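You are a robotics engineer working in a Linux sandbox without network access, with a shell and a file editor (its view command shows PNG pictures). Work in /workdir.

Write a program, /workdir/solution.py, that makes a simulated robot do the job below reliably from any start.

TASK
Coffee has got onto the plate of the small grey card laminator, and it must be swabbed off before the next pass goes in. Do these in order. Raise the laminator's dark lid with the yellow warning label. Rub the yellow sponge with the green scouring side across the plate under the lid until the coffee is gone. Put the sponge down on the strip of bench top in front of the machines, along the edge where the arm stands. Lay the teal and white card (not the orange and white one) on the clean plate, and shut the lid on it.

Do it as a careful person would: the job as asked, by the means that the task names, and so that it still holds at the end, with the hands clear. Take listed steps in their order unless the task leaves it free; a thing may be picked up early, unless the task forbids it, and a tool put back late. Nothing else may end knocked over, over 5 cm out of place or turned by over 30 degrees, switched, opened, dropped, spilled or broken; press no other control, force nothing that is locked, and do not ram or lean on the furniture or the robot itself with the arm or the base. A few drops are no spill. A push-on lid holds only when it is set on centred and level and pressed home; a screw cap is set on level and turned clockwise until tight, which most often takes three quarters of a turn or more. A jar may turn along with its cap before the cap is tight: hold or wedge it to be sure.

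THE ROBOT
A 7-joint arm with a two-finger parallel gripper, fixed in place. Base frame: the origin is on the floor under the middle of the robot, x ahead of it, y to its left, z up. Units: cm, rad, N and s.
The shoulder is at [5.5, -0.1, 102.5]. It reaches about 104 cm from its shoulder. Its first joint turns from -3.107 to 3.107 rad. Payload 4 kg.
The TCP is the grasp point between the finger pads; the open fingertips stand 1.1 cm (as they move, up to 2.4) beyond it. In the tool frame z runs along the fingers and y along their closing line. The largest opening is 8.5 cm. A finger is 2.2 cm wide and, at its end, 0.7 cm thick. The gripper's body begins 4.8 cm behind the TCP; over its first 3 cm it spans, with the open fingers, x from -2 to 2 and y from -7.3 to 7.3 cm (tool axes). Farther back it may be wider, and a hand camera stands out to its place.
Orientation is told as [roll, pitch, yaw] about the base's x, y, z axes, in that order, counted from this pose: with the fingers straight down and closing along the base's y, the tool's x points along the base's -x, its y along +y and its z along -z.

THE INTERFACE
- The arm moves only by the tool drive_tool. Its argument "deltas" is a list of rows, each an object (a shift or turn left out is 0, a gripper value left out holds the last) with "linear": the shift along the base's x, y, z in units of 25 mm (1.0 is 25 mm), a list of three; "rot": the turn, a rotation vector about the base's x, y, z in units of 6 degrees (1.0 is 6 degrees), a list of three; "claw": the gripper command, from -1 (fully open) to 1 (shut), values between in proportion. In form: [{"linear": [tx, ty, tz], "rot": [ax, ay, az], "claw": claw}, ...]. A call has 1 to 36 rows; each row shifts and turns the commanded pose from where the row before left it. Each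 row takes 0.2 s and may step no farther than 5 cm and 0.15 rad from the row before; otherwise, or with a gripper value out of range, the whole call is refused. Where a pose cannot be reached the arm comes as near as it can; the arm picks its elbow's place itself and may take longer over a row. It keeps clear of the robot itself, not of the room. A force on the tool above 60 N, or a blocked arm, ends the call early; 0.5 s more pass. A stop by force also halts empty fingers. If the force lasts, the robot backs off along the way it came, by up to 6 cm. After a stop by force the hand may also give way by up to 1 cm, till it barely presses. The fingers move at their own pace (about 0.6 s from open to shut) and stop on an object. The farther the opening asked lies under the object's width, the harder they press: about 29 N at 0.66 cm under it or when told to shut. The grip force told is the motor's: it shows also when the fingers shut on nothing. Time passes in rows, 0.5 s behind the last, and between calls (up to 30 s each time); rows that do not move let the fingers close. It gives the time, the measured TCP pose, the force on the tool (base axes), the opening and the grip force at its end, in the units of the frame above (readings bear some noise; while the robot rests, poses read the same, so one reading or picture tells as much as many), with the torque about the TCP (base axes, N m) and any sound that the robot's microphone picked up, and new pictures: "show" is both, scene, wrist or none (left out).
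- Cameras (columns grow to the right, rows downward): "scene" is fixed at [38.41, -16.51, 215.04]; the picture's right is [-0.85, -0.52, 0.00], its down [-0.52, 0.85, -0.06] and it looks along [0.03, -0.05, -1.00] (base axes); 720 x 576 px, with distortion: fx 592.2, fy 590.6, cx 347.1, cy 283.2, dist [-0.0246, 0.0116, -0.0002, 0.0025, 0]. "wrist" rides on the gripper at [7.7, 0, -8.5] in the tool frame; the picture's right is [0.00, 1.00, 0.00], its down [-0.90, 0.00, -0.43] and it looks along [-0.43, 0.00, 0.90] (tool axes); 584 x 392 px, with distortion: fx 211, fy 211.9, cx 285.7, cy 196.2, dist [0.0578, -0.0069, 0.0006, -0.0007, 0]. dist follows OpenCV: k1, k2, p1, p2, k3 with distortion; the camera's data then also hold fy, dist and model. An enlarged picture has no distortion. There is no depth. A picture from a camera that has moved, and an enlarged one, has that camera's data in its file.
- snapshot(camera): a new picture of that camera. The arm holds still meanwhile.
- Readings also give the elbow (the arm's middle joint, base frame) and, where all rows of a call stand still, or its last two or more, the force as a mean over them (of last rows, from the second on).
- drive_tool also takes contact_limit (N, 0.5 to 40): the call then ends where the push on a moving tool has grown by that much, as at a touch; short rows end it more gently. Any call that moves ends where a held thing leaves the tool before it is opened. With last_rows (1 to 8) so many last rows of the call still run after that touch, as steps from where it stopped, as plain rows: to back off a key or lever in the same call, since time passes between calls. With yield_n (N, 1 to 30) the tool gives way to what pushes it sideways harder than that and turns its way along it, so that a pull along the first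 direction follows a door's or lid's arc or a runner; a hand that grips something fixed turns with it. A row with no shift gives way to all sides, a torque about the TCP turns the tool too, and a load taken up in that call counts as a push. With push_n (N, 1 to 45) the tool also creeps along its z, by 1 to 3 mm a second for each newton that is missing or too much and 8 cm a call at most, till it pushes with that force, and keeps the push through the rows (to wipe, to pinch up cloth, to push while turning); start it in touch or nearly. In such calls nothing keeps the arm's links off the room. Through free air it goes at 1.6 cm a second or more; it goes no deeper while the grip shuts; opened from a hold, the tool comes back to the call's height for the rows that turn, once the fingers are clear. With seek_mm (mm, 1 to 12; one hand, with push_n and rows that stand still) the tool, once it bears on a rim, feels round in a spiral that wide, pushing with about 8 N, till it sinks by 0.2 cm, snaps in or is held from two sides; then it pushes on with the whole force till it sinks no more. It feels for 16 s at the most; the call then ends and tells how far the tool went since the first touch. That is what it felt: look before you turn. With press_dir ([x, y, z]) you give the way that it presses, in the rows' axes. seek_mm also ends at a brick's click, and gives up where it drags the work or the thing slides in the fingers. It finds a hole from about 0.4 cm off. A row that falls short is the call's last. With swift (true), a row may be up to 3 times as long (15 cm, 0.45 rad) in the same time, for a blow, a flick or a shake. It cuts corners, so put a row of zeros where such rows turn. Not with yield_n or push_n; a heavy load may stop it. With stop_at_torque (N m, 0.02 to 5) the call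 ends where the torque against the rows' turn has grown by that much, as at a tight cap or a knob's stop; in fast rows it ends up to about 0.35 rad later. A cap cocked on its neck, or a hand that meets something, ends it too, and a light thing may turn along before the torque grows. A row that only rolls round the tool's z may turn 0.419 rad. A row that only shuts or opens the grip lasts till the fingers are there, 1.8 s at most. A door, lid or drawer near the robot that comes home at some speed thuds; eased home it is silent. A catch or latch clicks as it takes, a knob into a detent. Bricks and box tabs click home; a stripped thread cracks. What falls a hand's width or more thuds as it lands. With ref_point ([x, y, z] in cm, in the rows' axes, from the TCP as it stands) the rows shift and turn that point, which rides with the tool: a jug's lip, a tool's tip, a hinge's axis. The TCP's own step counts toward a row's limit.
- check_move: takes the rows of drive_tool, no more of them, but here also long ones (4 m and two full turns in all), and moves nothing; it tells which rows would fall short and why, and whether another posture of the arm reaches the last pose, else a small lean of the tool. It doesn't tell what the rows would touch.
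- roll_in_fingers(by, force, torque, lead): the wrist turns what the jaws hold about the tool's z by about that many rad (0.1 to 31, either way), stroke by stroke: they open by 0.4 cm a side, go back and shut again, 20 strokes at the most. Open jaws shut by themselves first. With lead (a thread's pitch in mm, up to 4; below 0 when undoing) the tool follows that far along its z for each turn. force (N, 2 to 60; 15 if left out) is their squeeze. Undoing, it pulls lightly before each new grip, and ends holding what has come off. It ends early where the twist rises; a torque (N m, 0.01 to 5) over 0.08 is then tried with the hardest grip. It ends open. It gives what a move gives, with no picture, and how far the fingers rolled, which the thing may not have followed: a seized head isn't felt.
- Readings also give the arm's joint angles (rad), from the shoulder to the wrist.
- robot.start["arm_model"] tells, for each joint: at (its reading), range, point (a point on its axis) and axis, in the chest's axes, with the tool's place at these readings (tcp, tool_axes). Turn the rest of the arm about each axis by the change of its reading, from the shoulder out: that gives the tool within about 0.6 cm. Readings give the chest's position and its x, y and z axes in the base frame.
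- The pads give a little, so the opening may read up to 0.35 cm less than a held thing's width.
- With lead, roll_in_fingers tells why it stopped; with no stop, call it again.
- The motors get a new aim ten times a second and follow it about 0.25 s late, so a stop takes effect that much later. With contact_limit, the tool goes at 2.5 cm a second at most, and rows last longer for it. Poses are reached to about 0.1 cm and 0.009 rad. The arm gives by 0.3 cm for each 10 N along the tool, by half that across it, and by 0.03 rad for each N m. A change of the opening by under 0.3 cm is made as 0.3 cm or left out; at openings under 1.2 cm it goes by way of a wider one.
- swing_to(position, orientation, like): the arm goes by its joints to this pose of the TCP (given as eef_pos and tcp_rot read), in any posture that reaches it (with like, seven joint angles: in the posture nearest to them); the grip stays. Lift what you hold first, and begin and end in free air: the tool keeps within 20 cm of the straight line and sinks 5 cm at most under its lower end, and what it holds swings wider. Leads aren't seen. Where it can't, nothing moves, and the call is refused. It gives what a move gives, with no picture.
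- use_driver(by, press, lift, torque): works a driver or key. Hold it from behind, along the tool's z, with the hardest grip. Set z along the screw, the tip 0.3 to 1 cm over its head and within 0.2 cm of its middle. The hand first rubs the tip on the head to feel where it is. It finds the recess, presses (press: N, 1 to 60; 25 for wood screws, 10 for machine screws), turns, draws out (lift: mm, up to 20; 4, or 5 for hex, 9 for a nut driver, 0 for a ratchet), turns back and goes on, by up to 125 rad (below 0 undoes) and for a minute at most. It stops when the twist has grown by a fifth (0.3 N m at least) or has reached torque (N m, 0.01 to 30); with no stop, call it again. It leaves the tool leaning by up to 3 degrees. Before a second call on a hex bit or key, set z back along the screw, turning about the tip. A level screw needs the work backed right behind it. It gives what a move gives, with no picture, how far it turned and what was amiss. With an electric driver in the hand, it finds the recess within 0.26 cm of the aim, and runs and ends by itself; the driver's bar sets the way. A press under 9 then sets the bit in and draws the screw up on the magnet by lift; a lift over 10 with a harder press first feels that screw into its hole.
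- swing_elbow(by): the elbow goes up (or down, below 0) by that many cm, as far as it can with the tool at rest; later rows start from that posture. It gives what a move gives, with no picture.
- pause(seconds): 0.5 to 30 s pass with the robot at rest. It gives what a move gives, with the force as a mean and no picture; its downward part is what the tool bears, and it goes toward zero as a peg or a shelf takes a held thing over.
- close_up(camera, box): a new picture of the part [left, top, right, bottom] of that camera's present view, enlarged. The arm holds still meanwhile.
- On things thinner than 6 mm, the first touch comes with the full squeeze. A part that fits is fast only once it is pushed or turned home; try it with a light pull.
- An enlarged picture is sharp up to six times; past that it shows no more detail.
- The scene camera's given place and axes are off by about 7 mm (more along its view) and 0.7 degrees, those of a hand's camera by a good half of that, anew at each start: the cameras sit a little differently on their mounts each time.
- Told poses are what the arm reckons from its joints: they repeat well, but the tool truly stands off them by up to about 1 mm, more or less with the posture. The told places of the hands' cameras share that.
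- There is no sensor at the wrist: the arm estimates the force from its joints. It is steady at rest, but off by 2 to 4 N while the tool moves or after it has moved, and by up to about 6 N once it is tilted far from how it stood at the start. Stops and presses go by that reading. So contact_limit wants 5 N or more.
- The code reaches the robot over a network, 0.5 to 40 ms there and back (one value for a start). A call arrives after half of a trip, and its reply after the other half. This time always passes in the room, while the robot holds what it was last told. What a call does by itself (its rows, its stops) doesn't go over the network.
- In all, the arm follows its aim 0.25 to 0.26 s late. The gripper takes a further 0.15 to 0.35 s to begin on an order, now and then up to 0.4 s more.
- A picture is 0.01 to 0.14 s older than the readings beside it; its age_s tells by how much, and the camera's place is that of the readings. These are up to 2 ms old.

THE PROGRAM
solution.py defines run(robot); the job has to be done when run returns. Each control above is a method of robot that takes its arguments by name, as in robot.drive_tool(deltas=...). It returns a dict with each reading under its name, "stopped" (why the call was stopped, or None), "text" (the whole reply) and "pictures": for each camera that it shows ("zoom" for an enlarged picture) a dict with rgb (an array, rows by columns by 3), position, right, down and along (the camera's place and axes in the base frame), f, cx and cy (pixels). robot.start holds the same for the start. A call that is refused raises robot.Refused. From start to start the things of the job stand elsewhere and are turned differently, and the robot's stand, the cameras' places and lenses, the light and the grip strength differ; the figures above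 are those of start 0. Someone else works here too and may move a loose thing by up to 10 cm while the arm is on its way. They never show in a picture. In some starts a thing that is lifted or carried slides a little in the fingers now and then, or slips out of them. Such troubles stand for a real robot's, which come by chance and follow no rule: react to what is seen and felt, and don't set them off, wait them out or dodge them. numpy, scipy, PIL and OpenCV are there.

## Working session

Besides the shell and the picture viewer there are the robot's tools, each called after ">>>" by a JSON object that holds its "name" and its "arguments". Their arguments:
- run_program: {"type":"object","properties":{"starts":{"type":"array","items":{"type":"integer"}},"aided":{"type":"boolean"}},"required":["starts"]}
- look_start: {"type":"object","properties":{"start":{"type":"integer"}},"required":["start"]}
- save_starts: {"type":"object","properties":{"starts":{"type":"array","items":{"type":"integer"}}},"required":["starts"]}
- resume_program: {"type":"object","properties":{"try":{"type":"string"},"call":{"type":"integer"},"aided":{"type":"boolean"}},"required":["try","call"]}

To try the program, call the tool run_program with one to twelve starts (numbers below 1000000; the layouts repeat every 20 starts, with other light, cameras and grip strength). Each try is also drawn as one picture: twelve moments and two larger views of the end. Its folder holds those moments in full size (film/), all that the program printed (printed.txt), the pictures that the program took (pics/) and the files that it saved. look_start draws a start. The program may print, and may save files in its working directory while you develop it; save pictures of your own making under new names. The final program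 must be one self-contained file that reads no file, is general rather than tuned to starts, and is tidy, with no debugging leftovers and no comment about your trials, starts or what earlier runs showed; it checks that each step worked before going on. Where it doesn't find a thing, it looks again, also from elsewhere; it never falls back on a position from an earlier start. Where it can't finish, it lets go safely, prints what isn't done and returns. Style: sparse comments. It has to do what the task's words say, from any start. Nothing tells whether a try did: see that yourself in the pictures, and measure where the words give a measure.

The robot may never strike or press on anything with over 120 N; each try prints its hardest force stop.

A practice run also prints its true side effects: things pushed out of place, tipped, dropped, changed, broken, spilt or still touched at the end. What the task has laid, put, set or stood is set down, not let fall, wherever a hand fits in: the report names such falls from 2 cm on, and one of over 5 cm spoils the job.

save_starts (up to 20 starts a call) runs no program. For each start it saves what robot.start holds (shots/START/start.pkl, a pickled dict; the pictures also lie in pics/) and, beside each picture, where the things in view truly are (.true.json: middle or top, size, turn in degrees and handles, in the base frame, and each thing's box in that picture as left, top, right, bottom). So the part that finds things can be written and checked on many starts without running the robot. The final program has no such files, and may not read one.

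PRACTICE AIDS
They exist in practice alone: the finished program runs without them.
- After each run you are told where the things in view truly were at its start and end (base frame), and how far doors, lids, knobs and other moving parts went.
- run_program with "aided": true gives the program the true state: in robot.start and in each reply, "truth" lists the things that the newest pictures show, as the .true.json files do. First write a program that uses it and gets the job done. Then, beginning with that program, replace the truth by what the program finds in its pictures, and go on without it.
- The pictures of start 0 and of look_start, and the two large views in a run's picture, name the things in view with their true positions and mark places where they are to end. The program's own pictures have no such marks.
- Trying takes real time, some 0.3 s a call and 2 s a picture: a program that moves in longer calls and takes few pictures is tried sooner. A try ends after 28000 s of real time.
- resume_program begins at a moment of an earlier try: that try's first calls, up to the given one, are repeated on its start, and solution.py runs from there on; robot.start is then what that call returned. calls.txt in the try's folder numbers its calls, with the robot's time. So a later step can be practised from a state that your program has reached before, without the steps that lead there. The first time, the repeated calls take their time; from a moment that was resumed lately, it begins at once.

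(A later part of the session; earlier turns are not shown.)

View /workdir/pics/a.png

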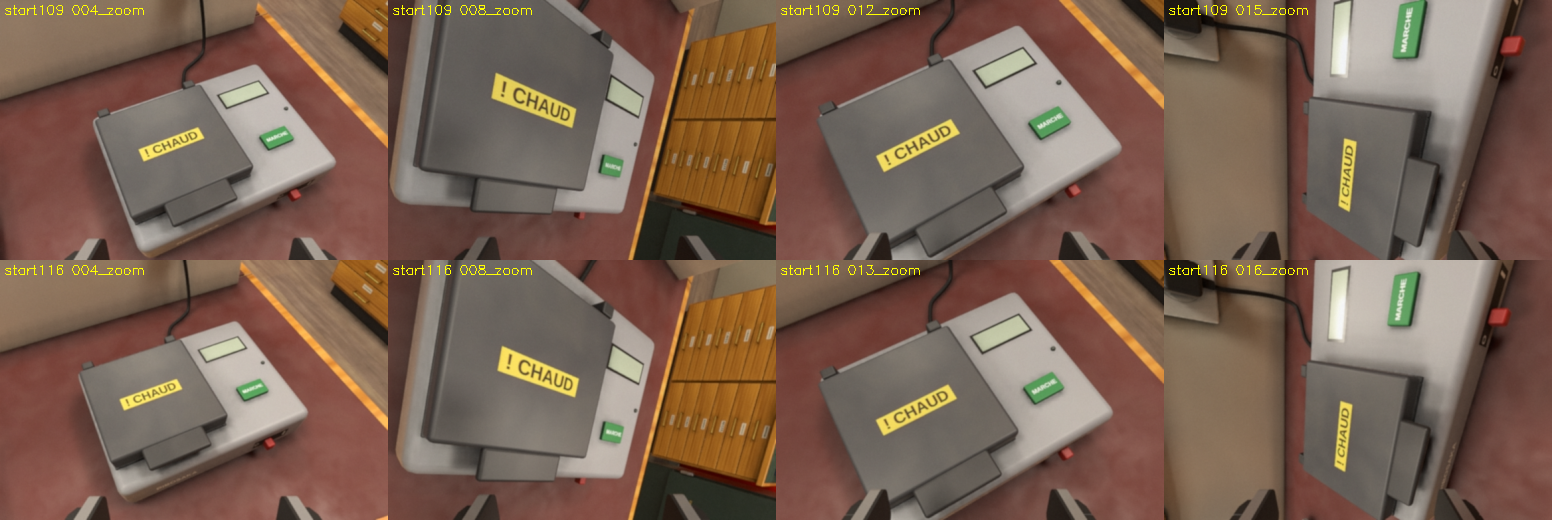

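```bash
cd /workdir && cat mk.sh && cat src/1_head.py src/2_vision.py
```

```text
#!/bin/sh
# ./mk.sh -> clean solution ; ./mk.sh d -> with debug tail (writes log.txt)
cd /workdir; cat src/*.py > solution.py; [ -n "$1" ] && cat dev/tail.py >> solution.py; python3 -c "import ast;ast.parse(open('solution.py').read())"; wc -l solution.py
"""Raise the laminator's lid, swab its plate, lay the teal card on it and shut the lid.

Work is done in the laminator's frame: the origin is on the bench top under the middle of
the plate, x runs along the hinge toward the keys, y away from the bench's front edge, z up.
Lengths are in cm, angles in degrees, joint angles in rad. A pose is (position, axes).
"""
from collections import namedtuple
from itertools import islice, product

import cv2
import numpy as np
from scipy import ndimage
from scipy.optimize import least_squares, minimize
from scipy.spatial.transform import Rotation

USUAL_BENCH_HEIGHT = 88.0
EDGING = 1.5
STRIP_DEPTH = 13.0
PLATE, PLATE_Z = (11.0, 10.0), 5.5
HOUSING = ((-8.0, -9.5, 0.0), (18.0, 10.0, 6.0))
LID_SHUT = ((-6.6, -9.0, 0.0), (6.6, 8.0, 8.2))
LID_RAISED = ((-6.6, 4.6, 0.0), (6.6, 9.0, 24.0))
LID_SWEEP = ((-6.6, -9.0, 0.0), (6.6, 9.0, 24.0))
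HINGE = np.array([0.0, 7.0, 7.9])
TAB_RADIUS, TAB_DROP, TAB_WIDTH = 15.1, 0.4, 7.0
LID_OPEN = 93.0
LABEL = np.array([0.0, 0.0, 7.92])
KEY = np.array([12.28, -3.0, 5.7])
DISPLAY = np.array([12.28, 5.05, 5.45])
SPONGE = (9.0, 6.0, 3.2)
CARD, CARD_THICKNESS = (8.56, 5.4), 0.08
CARD_RADIUS = np.hypot(*CARD) / 2
CARD_DIAGONAL = np.degrees(np.arctan2(CARD[1], CARD[0]))

FULLY_OPEN = 8.5
HALF_FINGER = 1.1
HAND_CAMERA = np.array([7.7, 0.0, -8.5])
TOOL_DOWN = np.diag([-1.0, 1.0, -1.0])
UP = np.array([0.0, 0.0, 1.0])

Rect = namedtuple("Rect", "centre yaw size score")


class Unfinished(Exception):
    """A step could not be done."""


def turn(axis, degrees):
    return Rotation.from_euler(axis, degrees, degrees=True).as_matrix()


def fold(degrees, about=0.0):
    """The same line direction, within a quarter turn of `about`."""
    return (degrees - about + 90) % 180 - 90 + about


def hand(heading, lean, roll=0.0):
    """Tool axes with the fingers leaning from straight down toward `heading` (0 is +y).

    They close level, camera on top; at a roll of 90, one finger lies under the other.
    """
    upright = np.array([[0.0, 1, 0], [1, 0, 0], [0, 0, -1]])
    return turn("z", heading) @ turn("x", lean) @ upright @ turn("z", roll)


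def fingertip(opening):
    """How far the fingertips stand beyond the TCP; their links swing on an arc."""
    return np.sqrt(5.7 ** 2 - (opening / 2 - 0.55) ** 2) - 3.3


def shifted(pose, by):
    return pose[0] + by, pose[1]


def backed(pose, distance):
    return shifted(pose, -distance * pose[1][:, 2])


def between(start, end, step, angle):
    """Poses from just after `start` to `end`, at most `step` cm and `angle` rad apart."""
    shift = end[0] - start[0]
    spin = Rotation.from_matrix(end[1] @ start[1].T).as_rotvec()
    count = int(max(np.linalg.norm(shift) / step, np.linalg.norm(spin) / angle)) + 1
    return [(start[0] + shift * t, Rotation.from_rotvec(spin * t).as_matrix() @ start[1])
            for t in np.arange(1, count + 1) / count]


def corners(rect, depth):
    """The corners of a box that reaches `depth` below the rectangle."""
    box = np.array(list(product((-0.5, 0.5), (-0.5, 0.5), (0, -1)))) * (*rect.size, depth)
    return rect.centre + box @ turn("z", rect.yaw).T


def hand_parts(opening):
    """Corner points, in the tool frame, of convex pieces that enclose the gripper."""
    half, tip = opening / 2, fingertip(opening)
    parts = [list(product((-3.8, 3.8), (-4.3, 4.3), (-7.5, -14))) +
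             list(product((-2.2, 2.2), (-3.5, 3.5), (-4.8,)))]
    for side in (-1, 1):
        root = list(product((-1.4, 1.4), (side * half, side * (half + 1.5)), (tip - 3.4,)))
        parts.append(root + list(product((-1.1, 1.1), (side * half, side * (half + 0.8)), (tip,))))
        parts.append(root + list(product((-2, 2), (side * half, side * (half + 3.2)), (tip - 5.4,))) +
                     list(product((-2, 2), (0, side * (6.3 + half / 4)), (-7.8,))))
    return [np.array(part, float) for part in parts]


class Frame:
    """A level frame that stands in the robot's base frame."""

    def __init__(self, origin=(0.0, 0.0, USUAL_BENCH_HEIGHT), yaw=0.0):
        self.origin, self.yaw, self.axes = np.array(origin, float), yaw, turn("z", yaw)

    def moved(self, shift, yaw):
        return Frame(self.origin + self.axes @ shift, self.yaw + yaw)

    def to_base(self, pose):
        return self.origin + self.axes @ pose[0], self.axes @ pose[1]

    def from_base(self, pose):
        return self.axes.T @ (pose[0] - self.origin), self.axes.T @ pose[1]

    def point(self, x, y):
        return self.origin + self.axes @ (x, y, 0)

    def inset(self, points):
        return (points - self.origin) @ self.axes[:, 1]


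class View:
    """A picture with its camera's pose in a frame; `mount` corrects the told pose."""

    def __init__(self, picture, frame, mount=np.zeros(6), opening=None):
        self.picture, self.opening = picture, opening
        axes = np.column_stack([picture[name] for name in ("right", "down", "along")])
        told = np.asarray(picture["position"], float)
        self.position, self.axes = frame.from_base(
            (told + axes @ mount[:3], axes @ Rotation.from_rotvec(mount[3:]).as_matrix()))

    def pixels(self, local):
        picture = self.picture
        depth = np.maximum(local[..., 2], 1e-3)
        x, y = np.clip(local[..., 0] / depth, -2, 2), np.clip(local[..., 1] / depth, -2, 2)
        k1, k2, p1, p2, k3 = picture.get("dist", np.zeros(5))
        r = x * x + y * y
        gain = 1 + r * (k1 + r * (k2 + r * k3))
        column = x * gain + 2 * p1 * x * y + p2 * (r + 2 * x * x)
        row = y * gain + p1 * (r + 2 * y * y) + 2 * p2 * x * y
        return np.stack([picture["cx"] + picture["f"] * column,
                         picture["cy"] + picture.get("fy", picture["f"]) * row], -1)

    def project(self, points):
        return self.pixels((points - self.position) @ self.axes)

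    def unhidden(self):
        """Mask of the pixels that the gripper does not cover."""
        mask = np.ones(self.picture["rgb"].shape[:2], np.uint8)
        if self.opening is not None:
            camera_axes = np.array([[0, -0.902, -0.431], [1, 0, 0], [0, -0.431, 0.902]])
            for part in hand_parts(self.opening):
                local = (part - HAND_CAMERA) @ camera_axes
                outline = self.pixels(local[local[:, 2] > 1]).astype(np.int32)
                cv2.fillConvexPoly(mask, cv2.convexHull(outline), 0)
            margin = 2 * int(0.025 * self.picture["f"]) + 1
            mask = cv2.erode(mask, np.ones((margin, margin), np.uint8))
        return mask


class Patch:
    """A level rectangle about `centre`, redrawn from a view as if seen from straight above."""

    def __init__(self, view, centre, half_x, half_y, cell):
        self.cell = cell
        self.corner = np.asarray(centre, float) - (half_x, half_y, 0)
        self.x, self.y = np.meshgrid(self.corner[0] + np.arange(0, 2 * half_x, cell),
                                     self.corner[1] + np.arange(0, 2 * half_y, cell))
        points = np.stack([self.x, self.y, np.full_like(self.x, self.corner[2])], -1)
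        source = view.project(points).astype(np.float32)
        self.seen = cv2.remap(view.unhidden(), source, None, cv2.INTER_NEAREST) > 0
        self.rgb = 1 + cv2.remap(view.picture["rgb"].astype(np.float32), source, None,
                                 cv2.INTER_LINEAR, borderMode=cv2.BORDER_REPLICATE)
        self.red, self.green, self.blue = np.moveaxis(self.rgb, -1, 0)

    def point(self, column, row):
        return self.corner + (column * self.cell, row * self.cell, 0)

    def smooth(self, field, length):
        return cv2.GaussianBlur(field.astype(np.float32), (0, 0), length / self.cell)

    def covered_by(self, rect, grow=0.0):
        cos, sin = np.cos(np.radians(rect.yaw)), np.sin(np.radians(rect.yaw))
        x, y = self.x - rect.centre[0], self.y - rect.centre[1]
        return ((abs(cos * x + sin * y) <= rect.size[0] / 2 + grow) &
                (abs(cos * y - sin * x) <= rect.size[1] / 2 + grow))

    def blobs(self, mask, least_area):
        """Rectangles round the mask's blobs, largest first; the score is the area."""
        outlines, _ = cv2.findContours((mask & self.seen).astype(np.uint8), cv2.RETR_LIST,
                                       cv2.CHAIN_APPROX_SIMPLE)
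        found = []
        for outline in outlines:
            hull = cv2.convexHull(outline)
            moments = cv2.moments(hull)
            area = moments["m00"] * self.cell ** 2
            if area >= least_area:
                _, size, yaw = cv2.minAreaRect(hull)
                centre = self.point(moments["m10"] / moments["m00"], moments["m01"] / moments["m00"])
                found.append(Rect(centre, fold(yaw + 90 * (size[0] < size[1])),
                                  (max(size) * self.cell, min(size) * self.cell), area))
        return sorted(found, key=lambda rect: -rect.score)

    def match(self, field, size, yaws=range(0, 180, 6)):
        """The rectangle of this size with `field` near 1 just inside it and near 0 just outside."""
        field = np.where(self.seen, np.clip(field, 0, 1) - 0.5, 0).astype(np.float32)
        reach = int((np.hypot(*size) / 2 + 0.8) / self.cell)
        y, x = np.mgrid[-reach:reach + 1, -reach:reach + 1] * self.cell
        starts = []
        for yaw in yaws:
            cos, sin = np.cos(np.radians(yaw)), np.sin(np.radians(yaw))
            out = np.maximum(abs(cos * x + sin * y) - size[0] / 2, abs(cos * y - sin * x) - size[1] / 2)
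            inside, around = out < 0, (out >= 0) & (out < 0.6)
            kernel = inside / inside.sum() - 0.5 * around / around.sum()
            _, peak, _, place = cv2.minMaxLoc(cv2.filter2D(field, -1, kernel, borderType=cv2.BORDER_CONSTANT))
            starts.append((peak, *self.point(*place)[:2], yaw))

        along = np.linspace(-0.88, 0.88, 24)
        normals = np.repeat([(1, 0), (-1, 0), (0, 1), (0, -1)], len(along), axis=0)
        rim = (normals + abs(normals[:, ::-1]) * np.tile(along, 4)[:, None]) * size / 2
        soft = self.smooth(field, 0.12)

        def contrast(fit, gap):
            points = np.vstack([rim - gap * normals, rim + gap * normals]) @ turn("z", fit[2])[:2, :2].T
            cells = (points + fit[:2] - self.corner[:2]) / self.cell
            values = ndimage.map_coordinates(soft, cells.T[::-1], order=1)
            return values[:len(rim)].mean() - values[len(rim):].mean()

        start = np.array(max(starts)[1:])
        simplex = start + np.vstack([np.zeros(3), np.diag([0.15, 0.15, 2.5])])
        fit = minimize(lambda fit: -contrast(fit, 0.12), start, method="Nelder-Mead",
                       options={"initial_simplex": simplex, "xatol": 0.01, "fatol": 1e-4}).x
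        return Rect(np.array([fit[0], fit[1], self.corner[2]]), fold(fit[2]), size, contrast(fit, 0.4))

    def yellowness(self):
        return (np.minimum(self.red, self.green) - self.blue) / self.rgb.max(-1)

    def greenness(self):
        return (self.green - np.maximum(self.red, 1.5 * self.blue - 0.5 * self.red)) / (self.green + 10)

    def tealness(self):
        return (np.minimum(self.green, 1.25 * self.blue) - np.maximum(self.red, 0.85 * self.blue)) / (self.green + 20)

    def bare_bench(self):
        red, green, blue = np.moveaxis(self.smooth(self.rgb, 0.2), -1, 0)
        return self.seen & (red > 1.17 * green) & (abs(green - blue) < 0.42 * (red - blue))


def find_laminator(picture, opening=None):
    """Rough frame of the shut laminator: a yellow bar on dark grey with a green key beside it."""
    bench = Frame()
    view = View(picture, bench, opening=opening)
    wide = Patch(view, LABEL[2] * UP, 110, 110, 0.25)
    best, best_score = None, 0.0
    for level in (0.15, 0.25, 0.35):
        for bar in wide.blobs((wide.yellowness() > level) & (wide.green > 0.72 * wide.red), 4):
            if not (5.5 < bar.size[0] < 8.6 and bar.size[1] < 3):
                continue
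            for yaw in (bar.yaw, bar.yaw + 180):
                frame = bench.moved(bar.centre - turn("z", yaw) @ LABEL, yaw)
                near = View(picture, frame, opening=opening)
                lid, keys = Patch(near, LABEL, 5, 5, 0.2), Patch(near, KEY, 5, 5, 0.1)
                ground = np.median(lid.rgb, axis=(0, 1))
                green = keys.blobs(keys.greenness() > 0.1, 3)
                if not green or green[0].score > 16 or np.ptp(ground) > 0.35 * ground.max():
                    continue
                score = 2.5 - np.linalg.norm(green[0].centre - KEY)
                if score > best_score:
                    seen, known = green[0].centre - LABEL, KEY - LABEL
                    twist = np.degrees(np.arctan2(seen[1], seen[0]) - np.arctan2(known[1], known[0]))
                    best, best_score = frame.moved(np.zeros(3), twist), score
    return best


def find_landmarks(view, slack, lid_raised):
    """(known point, pixel) of the key, the display and the label or plate, where wholly in view."""
    def dark_line(patch):
        light = patch.smooth(patch.green, 0.04)
        return light < 0.72 * ndimage.grey_closing(ndimage.grey_opening(light, 5), int(0.7 / patch.cell))

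    def dark_field(patch):
        light = patch.smooth(patch.blue, 0.04)
        return light < 0.66 * np.median(Patch(view, (DISPLAY + KEY) / 2, 4, 4, 0.2).blue)

    marks = [(KEY, (3.7, 2.4), lambda patch: patch.smooth(patch.greenness(), 0.04) > 0.15),
             (DISPLAY, (6.5, 2.7), dark_line),
             (PLATE_Z * UP, PLATE, dark_field) if lid_raised else
             (LABEL, (7.0, 1.6), lambda patch: patch.smooth(patch.yellowness(), 0.04) > 0.25)]
    sightings = []
    for point, size, mask in marks:
        patch = Patch(view, point, size[0] / 2 + slack, size[1] / 2 + slack, 0.04)
        for blob in patch.blobs(mask(patch), 0.7 * size[0] * size[1]):
            if (np.allclose(blob.size, size, rtol=0.06, atol=0.4 + 0.04 * slack)
                    and patch.seen[patch.covered_by(blob, 0.1)].all()):
                sightings.append((point, view.project(blob.centre)))
                break
    return sightings


def lid_angle(view):
    """How far a nearly shut lid stands open, by where its label shows; None if it does not show."""
    patch = Patch(view, LABEL + (0, 3, 0), 6, 6, 0.04)
    labels = patch.blobs(patch.smooth(patch.yellowness(), 0.04) > 0.25, 4)
    if not labels:
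        return None
    angles = np.arange(-3.0, 25.0, 0.1)
    places = HINGE + turn("x", -angles[:, None]) @ (LABEL - HINGE)
    return angles[np.linalg.norm(view.project(places) - view.project(labels[0].centre), axis=1).argmin()]


def fit_frame(sightings, frame, mount, calibrate):
    """Frame, camera mount and misses in cm that best explain (picture, point, pixel) sightings."""
    spread = np.array([20, 20, 5, 30, 0.3, 0.3, 0.4, 0.006, 0.006, 0.006])
    free = np.arange(10) if calibrate else np.array([0, 1, 3])

    def unpack(values):
        change = np.zeros(10)
        change[free] = values * spread[free]
        return frame.moved(change[:3], change[3]), change[4:] if calibrate else mount

    def misses(values):
        views = [View(picture, *unpack(values)) for picture, _, _ in sightings]
        return np.array([(view.project(point) - pixel) * np.linalg.norm(point - view.position) / picture["f"]
                         for view, (picture, point, pixel) in zip(views, sightings)])

    def costs(values):
        scaled = misses(values).ravel() / 0.02
        return np.concatenate([scaled / (1 + (scaled / 2) ** 2) ** 0.25, values])

    values = least_squares(costs, np.zeros(len(free))).x
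    return (*unpack(values), np.linalg.norm(misses(values), axis=1))


def find_edge(view, centre, half_x, half_y):
    """Pose on the line where the red top meets the wooden edging, y inward; or None."""
    patch = Patch(view, (centre[0], centre[1], 0), half_x, half_y, 0.1)
    wood = patch.smooth((patch.green - patch.blue) * patch.seen, 0.07)
    band = ndimage.uniform_filter1d(wood, 7, axis=0)
    bare = ndimage.uniform_filter1d(patch.bare_bench().astype(float), 15, axis=0)
    level = np.median(patch.red[patch.seen]) if patch.seen.any() else np.inf
    likely = ((np.roll(bare, -14, 0) > 0.8) & np.roll(patch.seen, 10, 0) &
              (np.roll(band, 6, 0) - np.roll(band, -6, 0) > 0.2 * level))
    likely[:12] = likely[-15:] = False
    drop = -np.gradient(wood, axis=0) * likely
    columns = np.flatnonzero(drop.max(0) > 0)
    if len(columns) < 60:
        return None
    x, y = patch.x[0, columns] - centre[0], patch.y[drop.argmax(0)[columns], 0]
    picks = np.linspace(0, len(x) - 1, 14).astype(int)
    lines = [np.polyfit(x[[a, b]], y[[a, b]], 1) for a in picks for b in picks if a < b]
    agree = max((abs(np.polyval(line, x) - y) < 0.2 for line in lines), key=np.sum)
    slope, middle = np.polyfit(x[agree], y[agree], 1)
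    if agree.sum() < 60 or abs(slope) > 0.7:
        return None
    return np.array([centre[0], middle, 0.0]), turn("z", np.degrees(np.arctan(slope)))


def on_laminator(point):
    return all(low < value < high for low, value, high in zip(HOUSING[0], point[:2], HOUSING[1]))


def find_lying(view, centre, half_x, half_y, height, seeds, match):
    """The best match that starts from a blob of `seeds`, on the bench or on the laminator."""
    found = []
    for support in (0.0, PLATE_Z):
        wide = Patch(view, (centre[0], centre[1], support + height), half_x, half_y, 0.2)
        for blob in wide.blobs(seeds(wide), 8)[:3]:
            patch = Patch(view, blob.centre, 9, 9, 0.08)
            seed = seeds(patch) & patch.covered_by(blob) & patch.seen
            rect = match(patch, seed) if seed.any() else None
            if rect and on_laminator(rect.centre) == (support > 0):
                found.append(rect)
    return max(found, key=lambda rect: rect.score, default=None)


def find_sponge(view, centre, half_x, half_y):
    def match(patch, seed):
        green = patch.greenness()
        rect = patch.match(green / np.median(green[seed]), SPONGE[:2])
        return rect if rect.score > 0.55 else None

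    return find_lying(view, centre, half_x, half_y, SPONGE[2],
                      lambda patch: patch.smooth(patch.greenness(), 0.2) > 0.14, match)


def card_field(patch):
    """Near 1 on teal and on white, near 0 on what lies round a card in the patch's middle."""
    outer = np.hypot(patch.x - patch.x.mean(), patch.y - patch.y.mean()) > 6
    ground = np.percentile(patch.blue[outer], 70)
    white = max(np.percentile(patch.blue[~outer], 97), ground + 25)
    return np.clip(patch.tealness() / 0.15, 0, 1) + np.clip((patch.blue - ground) / (white - ground), 0, 1)


def find_card(view, centre, half_x, half_y):
    def match(patch, seed):
        rect = patch.match(card_field(patch), CARD)
        return rect if rect.score > 0.6 and seed[patch.covered_by(rect)].mean() > 0.2 else None

    return find_lying(view, centre, half_x, half_y, CARD_THICKNESS,
                      lambda patch: patch.smooth(patch.tealness(), 0.2) > 0.06, match)


def coffee_area(view):
    """Square cm of the plate that are browner than the rest of it."""
    patch = Patch(view, PLATE_Z * UP, PLATE[0] / 2 - 0.25, PLATE[1] / 2 - 0.25, 0.04)
    tint = np.log(patch.smooth(patch.red, 0.07) / patch.smooth(patch.blue, 0.07))
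    return np.count_nonzero((tint > np.percentile(tint, 25) + 0.25) | ~patch.seen) * patch.cell ** 2


def room_map(patch, edge, occupied):
    """A function that gives, for points, their distance from the nearest thing on the bench."""
    on_top = edge.inset(np.stack([patch.x, patch.y, np.zeros_like(patch.x)], -1)) > 1.2
    things = ndimage.binary_opening(occupied & on_top, np.ones((4, 4)))
    things[-1] = True
    distance = ndimage.distance_transform_edt(~things) * patch.cell
    return lambda points: ndimage.map_coordinates(
        distance, ((points - patch.corner) / patch.cell).T[1::-1], order=1, mode="nearest")


def same_place(found, expected, tolerance):
    return bool(found and np.linalg.norm(found.centre - expected.centre) < tolerance
                and abs(fold(found.yaw - expected.yaw)) < 7)
```

```bash
cd /workdir && cat src/3_arm.py src/4_eyes.py
```

```text
class Kinematics:
    """The arm's joints, from the model that the robot gives; poses are in the base frame."""

    LENGTH = 30.0

    def __init__(self, start):
        model, chest = start["arm_model"], np.array(start["chest axes"])
        self.zero, self.limits = np.array(model["at"]), np.array(model["range"])
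        self.points = np.array(model["point"]) @ chest + start["chest position"]
        self.axes = np.array(model["axis"]) @ chest
        self.tcp = np.array(model["tcp"]) @ chest + start["chest position"]
        self.tool = (np.array(model["tool_axes"]) @ chest).T
        self.shoulder = self.points[1]

    def forward(self, joints):
        """The tool's pose and Jacobian."""
        rotation, shift, points, axes = np.eye(3), np.zeros(3), [], []
        turns = Rotation.from_rotvec(self.axes * (joints - self.zero)[:, None]).as_matrix()
        for point, axis, matrix in zip(self.points, self.axes, turns):
            points.append(rotation @ point + shift)
            axes.append(rotation @ axis)
            shift, rotation = shift + rotation @ (point - matrix @ point), rotation @ matrix
        tcp = rotation @ self.tcp + shift
        return (tcp, rotation @ self.tool), np.hstack([np.cross(axes, tcp - points) / self.LENGTH, axes]).T

    def solve(self, pose, joints, rounds, keep_swivel=False):
        """Joints for the pose by least joint motion, as the arm itself moves; None if out of reach."""
        for _ in range(rounds):
            (tcp, axes), jacobian = self.forward(joints)
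            error = np.append((pose[0] - tcp) / self.LENGTH, Rotation.from_matrix(pose[1] @ axes.T).as_rotvec())
            if abs(error).max() < 1e-3:
                return joints
            if keep_swivel:
                jacobian[:, 2] = 0
            change = jacobian.T @ np.linalg.solve(jacobian @ jacobian.T + 2e-4 * np.eye(6), error)
            joints = joints + change / max(1, abs(change).max() / 0.4)
            joints[3] = max(joints[3], self.limits[3, 0])
        return None

    def postures(self, pose):
        """Elbow-up postures that reach the pose, with the wrist bent either way."""
        wrist = pose[0] - np.linalg.norm(self.tcp - self.points[5]) * pose[1][:, 2] - self.shoulder
        for swivel in (0.0, -0.4, 0.4, -0.8, 0.8):
            guess = np.array([np.arctan2(wrist[1], wrist[0]) + 0.6 * swivel, 0.6, swivel, 1.4, -0.3, 1.0, 0.0])
            joints = self.solve(pose, guess, 50, keep_swivel=True)
            if joints is not None:
                flipped = np.append(joints[:4], (joints[4] + np.pi, -joints[5], joints[6] + np.pi))
                yield from ((posture + np.pi) % (2 * np.pi) - np.pi for posture in (joints, flipped))

    def arch(self, start, end, lift):
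        """Postures on the way between two that keep the TCP `lift` above the straight line."""
        line = np.linspace(self.forward(start)[0][0], self.forward(end)[0][0], 5)[1:-1] + lift * UP
        stops, arm = np.linspace(start, end, 5)[1:-1], [0, 1, 3]
        for (joints, point), _ in product(zip(stops, line), range(8)):
            (tcp, _), jacobian = self.forward(joints)
            joints[arm] += np.clip(np.linalg.pinv(jacobian[:3, arm]) @ (point - tcp) / self.LENGTH, -0.3, 0.3)
        return list(stops)

    def leeway(self, joints, poses):
        """How near a joint comes to its end, or the wrist to straight, on moves through the poses."""
        track, last = [joints], self.forward(joints)[0]
        for pose in poses:
            for waypoint in between(last, pose, 2.5, 0.08):
                joints = self.solve(waypoint, joints, 8)
                if joints is None:
                    return -np.inf
                track.append(joints)
            last = pose
        wrist_bend = min(abs(joints[5]) for joints in track)
        return min(np.min(track - self.limits[:, 0]), np.min(self.limits[:, 1] - track), wrist_bend + 0.12)


class Arm:
    """Moves the tool by poses of `frame`, and keeps track of the pose last commanded."""

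    def __init__(self, robot):
        self.robot, self.reply = robot, robot.start
        self.model = Kinematics(robot.start)
        self.frame, self.obstacles, self.load = Frame(), [], []
        self.aim = self.sensed()

    def sensed(self):
        return (np.array(self.reply["eef_pos"], float),
                Rotation.from_euler("xyz", self.reply["tcp_rot"]).as_matrix() @ TOOL_DOWN)

    @property
    def pose(self):
        return self.frame.from_base(self.sensed())

    @property
    def joints(self):
        return np.array(self.reply["joint angles"], float)

    @property
    def opening(self):
        return float(np.clip(self.reply["width"], 0, FULLY_OPEN))

    def bearing(self, point):
        """The heading from the shoulder toward the point."""
        way = point - self.frame.from_base((self.model.shoulder, np.eye(3)))[0]
        return np.degrees(np.arctan2(-way[0], way[1]))

    def grip(self, opening, outline=()):
        """Set the fingers; `outline` gives the corners of what they take."""
        self.reply = self.robot.drive_tool(deltas=[{"claw": float(1 - 2 * opening / FULLY_OPEN)}])
        self.load = [(corner - self.pose[0]) @ self.pose[1] for corner in outline]

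    def rest(self, seconds=0.5):
        self.reply = self.robot.pause(seconds=seconds)

    def move(self, *poses, step=3.0, angle=0.12, limit=None):
        """Go straight through the poses; False if the arm was stopped or fell short."""
        path = [self.aim]
        for pose in poses:
            path += between(path[-1], self.frame.to_base(pose), step, angle)
        options = {"contact_limit": limit} if limit else {}
        for first in range(0, len(path) - 1, 36):
            legs = list(zip(path[first:first + 36], path[first + 1:first + 37]))
            rows = [{"linear": ((end[0] - start[0]) / 2.5).tolist(),
                     "rot": (Rotation.from_matrix(end[1] @ start[1].T).as_rotvec(degrees=True) / 6).tolist()}
                    for start, end in legs]
            self.reply = self.robot.drive_tool(deltas=rows, **options)
            self.aim, sensed = legs[-1][1], self.sensed()
            stopped = self.reply["stopped"] or ""
            if "row's line" in stopped:
                self.aim = min((pose for leg in legs for pose in between(*leg, 0.03, 0.003)), key=lambda pose:
                               np.sum((pose[0] - sensed[0]) ** 2) + 30 * np.sum((pose[1] - sensed[1]) ** 2))
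                return False
            if stopped or "out of reach" in self.reply["text"] or np.linalg.norm(self.aim[0] - sensed[0]) > 1.2:
                self.aim = sensed
                return False
        return True

    def clearance(self, pose, floor, opening):
        """Least distance of the hand, camera, wrist and load from the obstacles and above `floor`."""
        extras = (list(product((5.0, 10.5), (-2.2, 2.2), (-7.5, -12.0))) +
                  list(product((-4.0, 4.0), (-4.0, 4.0), (-19.0, -25.0, -31.0))))
        points = np.vstack(hand_parts(opening) + extras + self.load) @ pose[1].T + pose[0]
        gaps = [np.maximum(low - points, points - high).max(1).min() for low, high in self.obstacles]
        return min(gaps + [points[:, 2].min() - floor])

    def way_is_clear(self, poses):
        gaps = [self.clearance(pose, SPONGE[2], self.opening) for pose in poses]
        return min(gaps) > min(3.0, gaps[0], gaps[-1]) - 0.5

    def swing_is_clear(self, start, end):
        return self.way_is_clear([self.frame.from_base(self.model.forward(joints)[0])
                                  for joints in np.linspace(start, end, 25)])

    def can_follow(self, route):
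        """Whether straight moves lead from where the arm stands through the route."""
        return (self.model.leeway(self.joints, map(self.frame.to_base, route)) > 0.35
                and self.way_is_clear([self.pose] + between(self.pose, route[0], 2.0, 0.1)))

    def raised(self, joints):
        """The posture with the upper arm, then the forearm, lifted until the hand is well above everything."""
        for _ in range(25):
            if self.clearance(self.frame.from_base(self.model.forward(joints)[0]), 16.0, FULLY_OPEN) > 8.0:
                break
            joints = joints - 0.04 * np.eye(7)[1 if joints[1] > 0 else 3]
        return joints

    def swing_directly(self, joints, target=None, halvings=3):
        """Go straight by the joints; a way that the robot refuses as a whole is offered in halves."""
        pose = target or self.model.forward(joints)[0]
        try:
            self.reply = self.robot.swing_to(
                position=pose[0].tolist(), like=joints.tolist(),
                orientation=Rotation.from_matrix(pose[1] @ TOOL_DOWN).as_euler("xyz").tolist())
        except self.robot.Refused:
            return (halvings > 0 and self.swing_directly((self.joints + joints) / 2, None, halvings - 1)
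                    and self.swing_directly(joints, target, halvings - 1))
        self.aim = self.sensed() if self.reply["stopped"] else pose
        return not self.reply["stopped"]

    def swing(self, joints, target=None):
        """Go by the joints, over the top if need be, but low with a load; `target` is the exact pose."""
        above_here, above_there = self.raised(self.joints), self.raised(joints)
        low_ways = [self.model.arch(self.joints, joints, lift) for lift in (2, 5, 9) if self.load]
        for stops in low_ways + [[], [above_there], [above_here], [above_here, above_there]]:
            if all(map(self.swing_is_clear, [self.joints] + stops, stops + [joints])):
                return all(map(self.swing_directly, stops)) and self.swing_directly(joints, target)
        return False

    def postures_for(self, route):
        """Postures at the route's first pose from which the rest can be followed, best first."""
        poses = [self.frame.to_base(pose) for pose in route]
        rated = [(self.model.leeway(joints, poses[1:]), joints) for joints in self.model.postures(poses[0])]
        rated.sort(key=lambda item: 0.15 * abs(item[1][2]) + 0.06 * np.linalg.norm(item[1] - self.joints)
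                   - min(item[0], 0.45))
        return [joints for leeway, joints in rated if leeway > 0.1]

    def begin(self, route):
        """Go to the route's first pose, in a posture that suits all of it."""
        if self.load and self.can_follow(route):
            return self.move(route[0], step=2.0, angle=0.08)
        return any(self.swing(joints, self.frame.to_base(route[0])) for joints in self.postures_for(route))


class Eyes:
    """Takes pictures, and keeps the arm's frame and the cameras true to the laminator."""

    def __init__(self, robot, arm):
        self.robot, self.arm = robot, arm
        self.mount, self.scene_error, self.edge_in_base = np.zeros(6), np.zeros(3), None
        first, (tcp, axes) = View(robot.start["pictures"]["wrist"], Frame(np.zeros(3))), arm.sensed()
        self.lens, self.camera_on_tool = first, (axes.T @ (first.position - tcp), axes.T @ first.axes)

    @property
    def edge(self):
        """The bench's front edge as a frame within the laminator's."""
        point, axes = self.arm.frame.from_base(self.edge_in_base)
        return Frame(point - axes[:, 0] * (point @ axes[:, 0]), np.degrees(np.arctan2(axes[1, 0], axes[0, 0])))

    def look(self, centre, radius):
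        """The hand camera's view from where it is, enlarged to a ball about `centre`."""
        self.arm.rest()
        (tcp, axes), (offset, camera_axes) = self.arm.pose, self.camera_on_tool
        local = ((centre - tcp) @ axes - offset) @ camera_axes
        height, width = self.lens.picture["rgb"].shape[:2]
        middle, half = self.lens.pixels(local), radius * self.lens.picture["f"] / max(local[2], 1.0)
        box = np.clip(np.append(middle - half, middle + half), 0, (width, height) * 2).astype(int)
        if min(box[2:] - box[:2]) < 30 or box[2] - box[0] > 0.8 * width:
            picture = self.robot.snapshot(camera="wrist")["pictures"]["wrist"]
        else:
            picture = self.robot.close_up(camera="wrist", box=box.tolist())["pictures"]["zoom"]
        return View(picture, self.arm.frame, self.mount, self.arm.opening)

    def overhead(self):
        view = View(self.robot.snapshot(camera="scene")["pictures"]["scene"], self.arm.frame)
        view.position = view.position - self.arm.frame.axes.T @ self.scene_error
        return view

    @staticmethod
    def viewpoint(target, distance, axes):
        """The pose from which the target shows clear of the fingers."""
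        return target - axes @ (HAND_CAMERA + distance * np.array([-0.18, 0, 0.984])), axes

    def views(self, target, distance, radius, stances):
        """Views of the target from each of the hand's stances that the arm can take."""
        for stance in stances:
            pose = self.viewpoint(target, distance, hand(*stance))
            if self.arm.clearance(pose, SPONGE[2], FULLY_OPEN) > 1.5 and self.arm.begin([pose]):
                yield self.look(target, radius)

    def bench_views(self, target, distance, radius):
        bearing = self.arm.bearing(target)
        stances = [(bearing + 15, 25), (bearing - 45, 30), (bearing, 5), (bearing, 45), (bearing + 60, 25)]
        return islice(self.views(target, distance, radius, stances), 3)

    def spot_laminator(self, pictures):
        """Take the rough frame from either camera; swing the arm aside if neither shows it."""
        first_joint = self.arm.joints[0]
        for aside in (0.0, 0.8, -0.8, 1.6):
            if aside:
                self.arm.swing(np.append(np.clip(first_joint + aside, -3, 3), self.arm.raised(self.arm.joints)[1:]))
            if aside or not pictures:
                pictures = self.robot.drive_tool(deltas=[{}], show="both")["pictures"]
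            from_above = find_laminator(pictures["scene"])
            frame = from_above or find_laminator(pictures["wrist"], self.arm.opening)
            if frame:
                self.arm.frame, self.arm.obstacles = frame, [HOUSING, LID_SHUT]
                return from_above
        raise Unfinished("the laminator is not to be seen")

    def survey(self):
        """Measure the laminator's place and the hand camera's mount together, from several sides."""
        middle = np.array([5.0, 0.0, 7.0])
        for pictures in (self.robot.start["pictures"], None, None):
            from_above, sightings = self.spot_laminator(pictures), []
            for distance, heading, lean, roll in ((30, -25, 50, 0), (23, -60, 42, -80), (22, -30, 42, 0),
                                                  (22, -5, 45, 80), (22, 5, 52, 0), (24, 0, 68, 0)):
                slack = 1.5 if len(sightings) > 1 else 5.0
                stances = [(heading, lean, roll), (heading, lean + 12, roll)]
                for view in islice(self.views(middle, distance, 11 + slack, stances), 1):
                    sightings += [(view.picture, *mark) for mark in find_landmarks(view, slack, False)]
                if len(sightings) > 1:
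                    self.arm.frame, self.mount, misses = fit_frame(sightings, self.arm.frame, None, True)
            if len(sightings) >= 10 and np.percentile(misses, 75) < 0.1:
                if from_above:
                    self.scene_error = from_above.origin - self.arm.frame.origin
                return
        raise Unfinished("the laminator's place could not be measured")

    def realign(self, view, slack, lid_raised):
        """The view again, after the frame has followed any shift of the laminator; None if not seen."""
        sightings = [(view.picture, *mark) for mark in find_landmarks(view, slack, lid_raised)]
        if len(sightings) < 2:
            return None
        frame, _, misses = fit_frame(sightings, self.arm.frame, self.mount, False)
        if misses.max() > 0.25:
            return None
        if np.linalg.norm(frame.origin - self.arm.frame.origin) > (0.12 if len(sightings) > 2 else 0.4):
            self.arm.frame = frame
        return View(view.picture, self.arm.frame, self.mount, view.opening)

    def plate_views(self):
        """Views of the open laminator, with the frame made true to each."""
        for view in self.views(np.array([3.0, 0.0, PLATE_Z]), 23, 16, [(-15, 48), (-45, 50), (0, 60)]):
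            view = self.realign(view, 2.0, True) or self.realign(view, 11.0, True)
            if view:
                yield view

    def note_edge(self, view, x, half_x):
        """Measure the bench's edge abreast of x; False if the view does not show it."""
        known = self.edge_in_base is not None
        centre = self.edge.point(x, 0) if known else (x, -30)
        edge = find_edge(view, centre, half_x, 6 if known else 20)
        if edge:
            self.edge_in_base = self.arm.frame.to_base(edge)
        return edge is not None

    def survey_edge(self):
        for x in (-8, 5, -25):
            if any(self.note_edge(view, x, 25) for view in self.bench_views(np.array([x, -23.0, 0.0]), 32, 60)):
                return
        raise Unfinished("the bench's edge is not to be seen")

    def search(self, finder, near=None):
        """A close measurement of a loose thing: first where it is expected, then along the bench."""
        def close_look(point):
            for view in self.plate_views() if on_laminator(point) else self.bench_views(point, 22, 15):
                thing = finder(view, point, 16, 16)
                if thing:
                    if not on_laminator(point):
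                        self.note_edge(view, point[0], 14)
                    return thing
            return None

        thing = close_look(near) if near is not None else None
        for x, y in ((-8, -23), (10, -20), (-30, -24), (-14, -6), (-50, -24)):
            if thing:
                break
            for view in self.bench_views(np.array([x, y, 0.0]), 32, 60):
                glimpse = finder(view, (x, y), 36, 30)
                thing = glimpse and close_look(glimpse.centre)
                if thing:
                    break
        return thing or close_look(PLATE_Z * UP)
```

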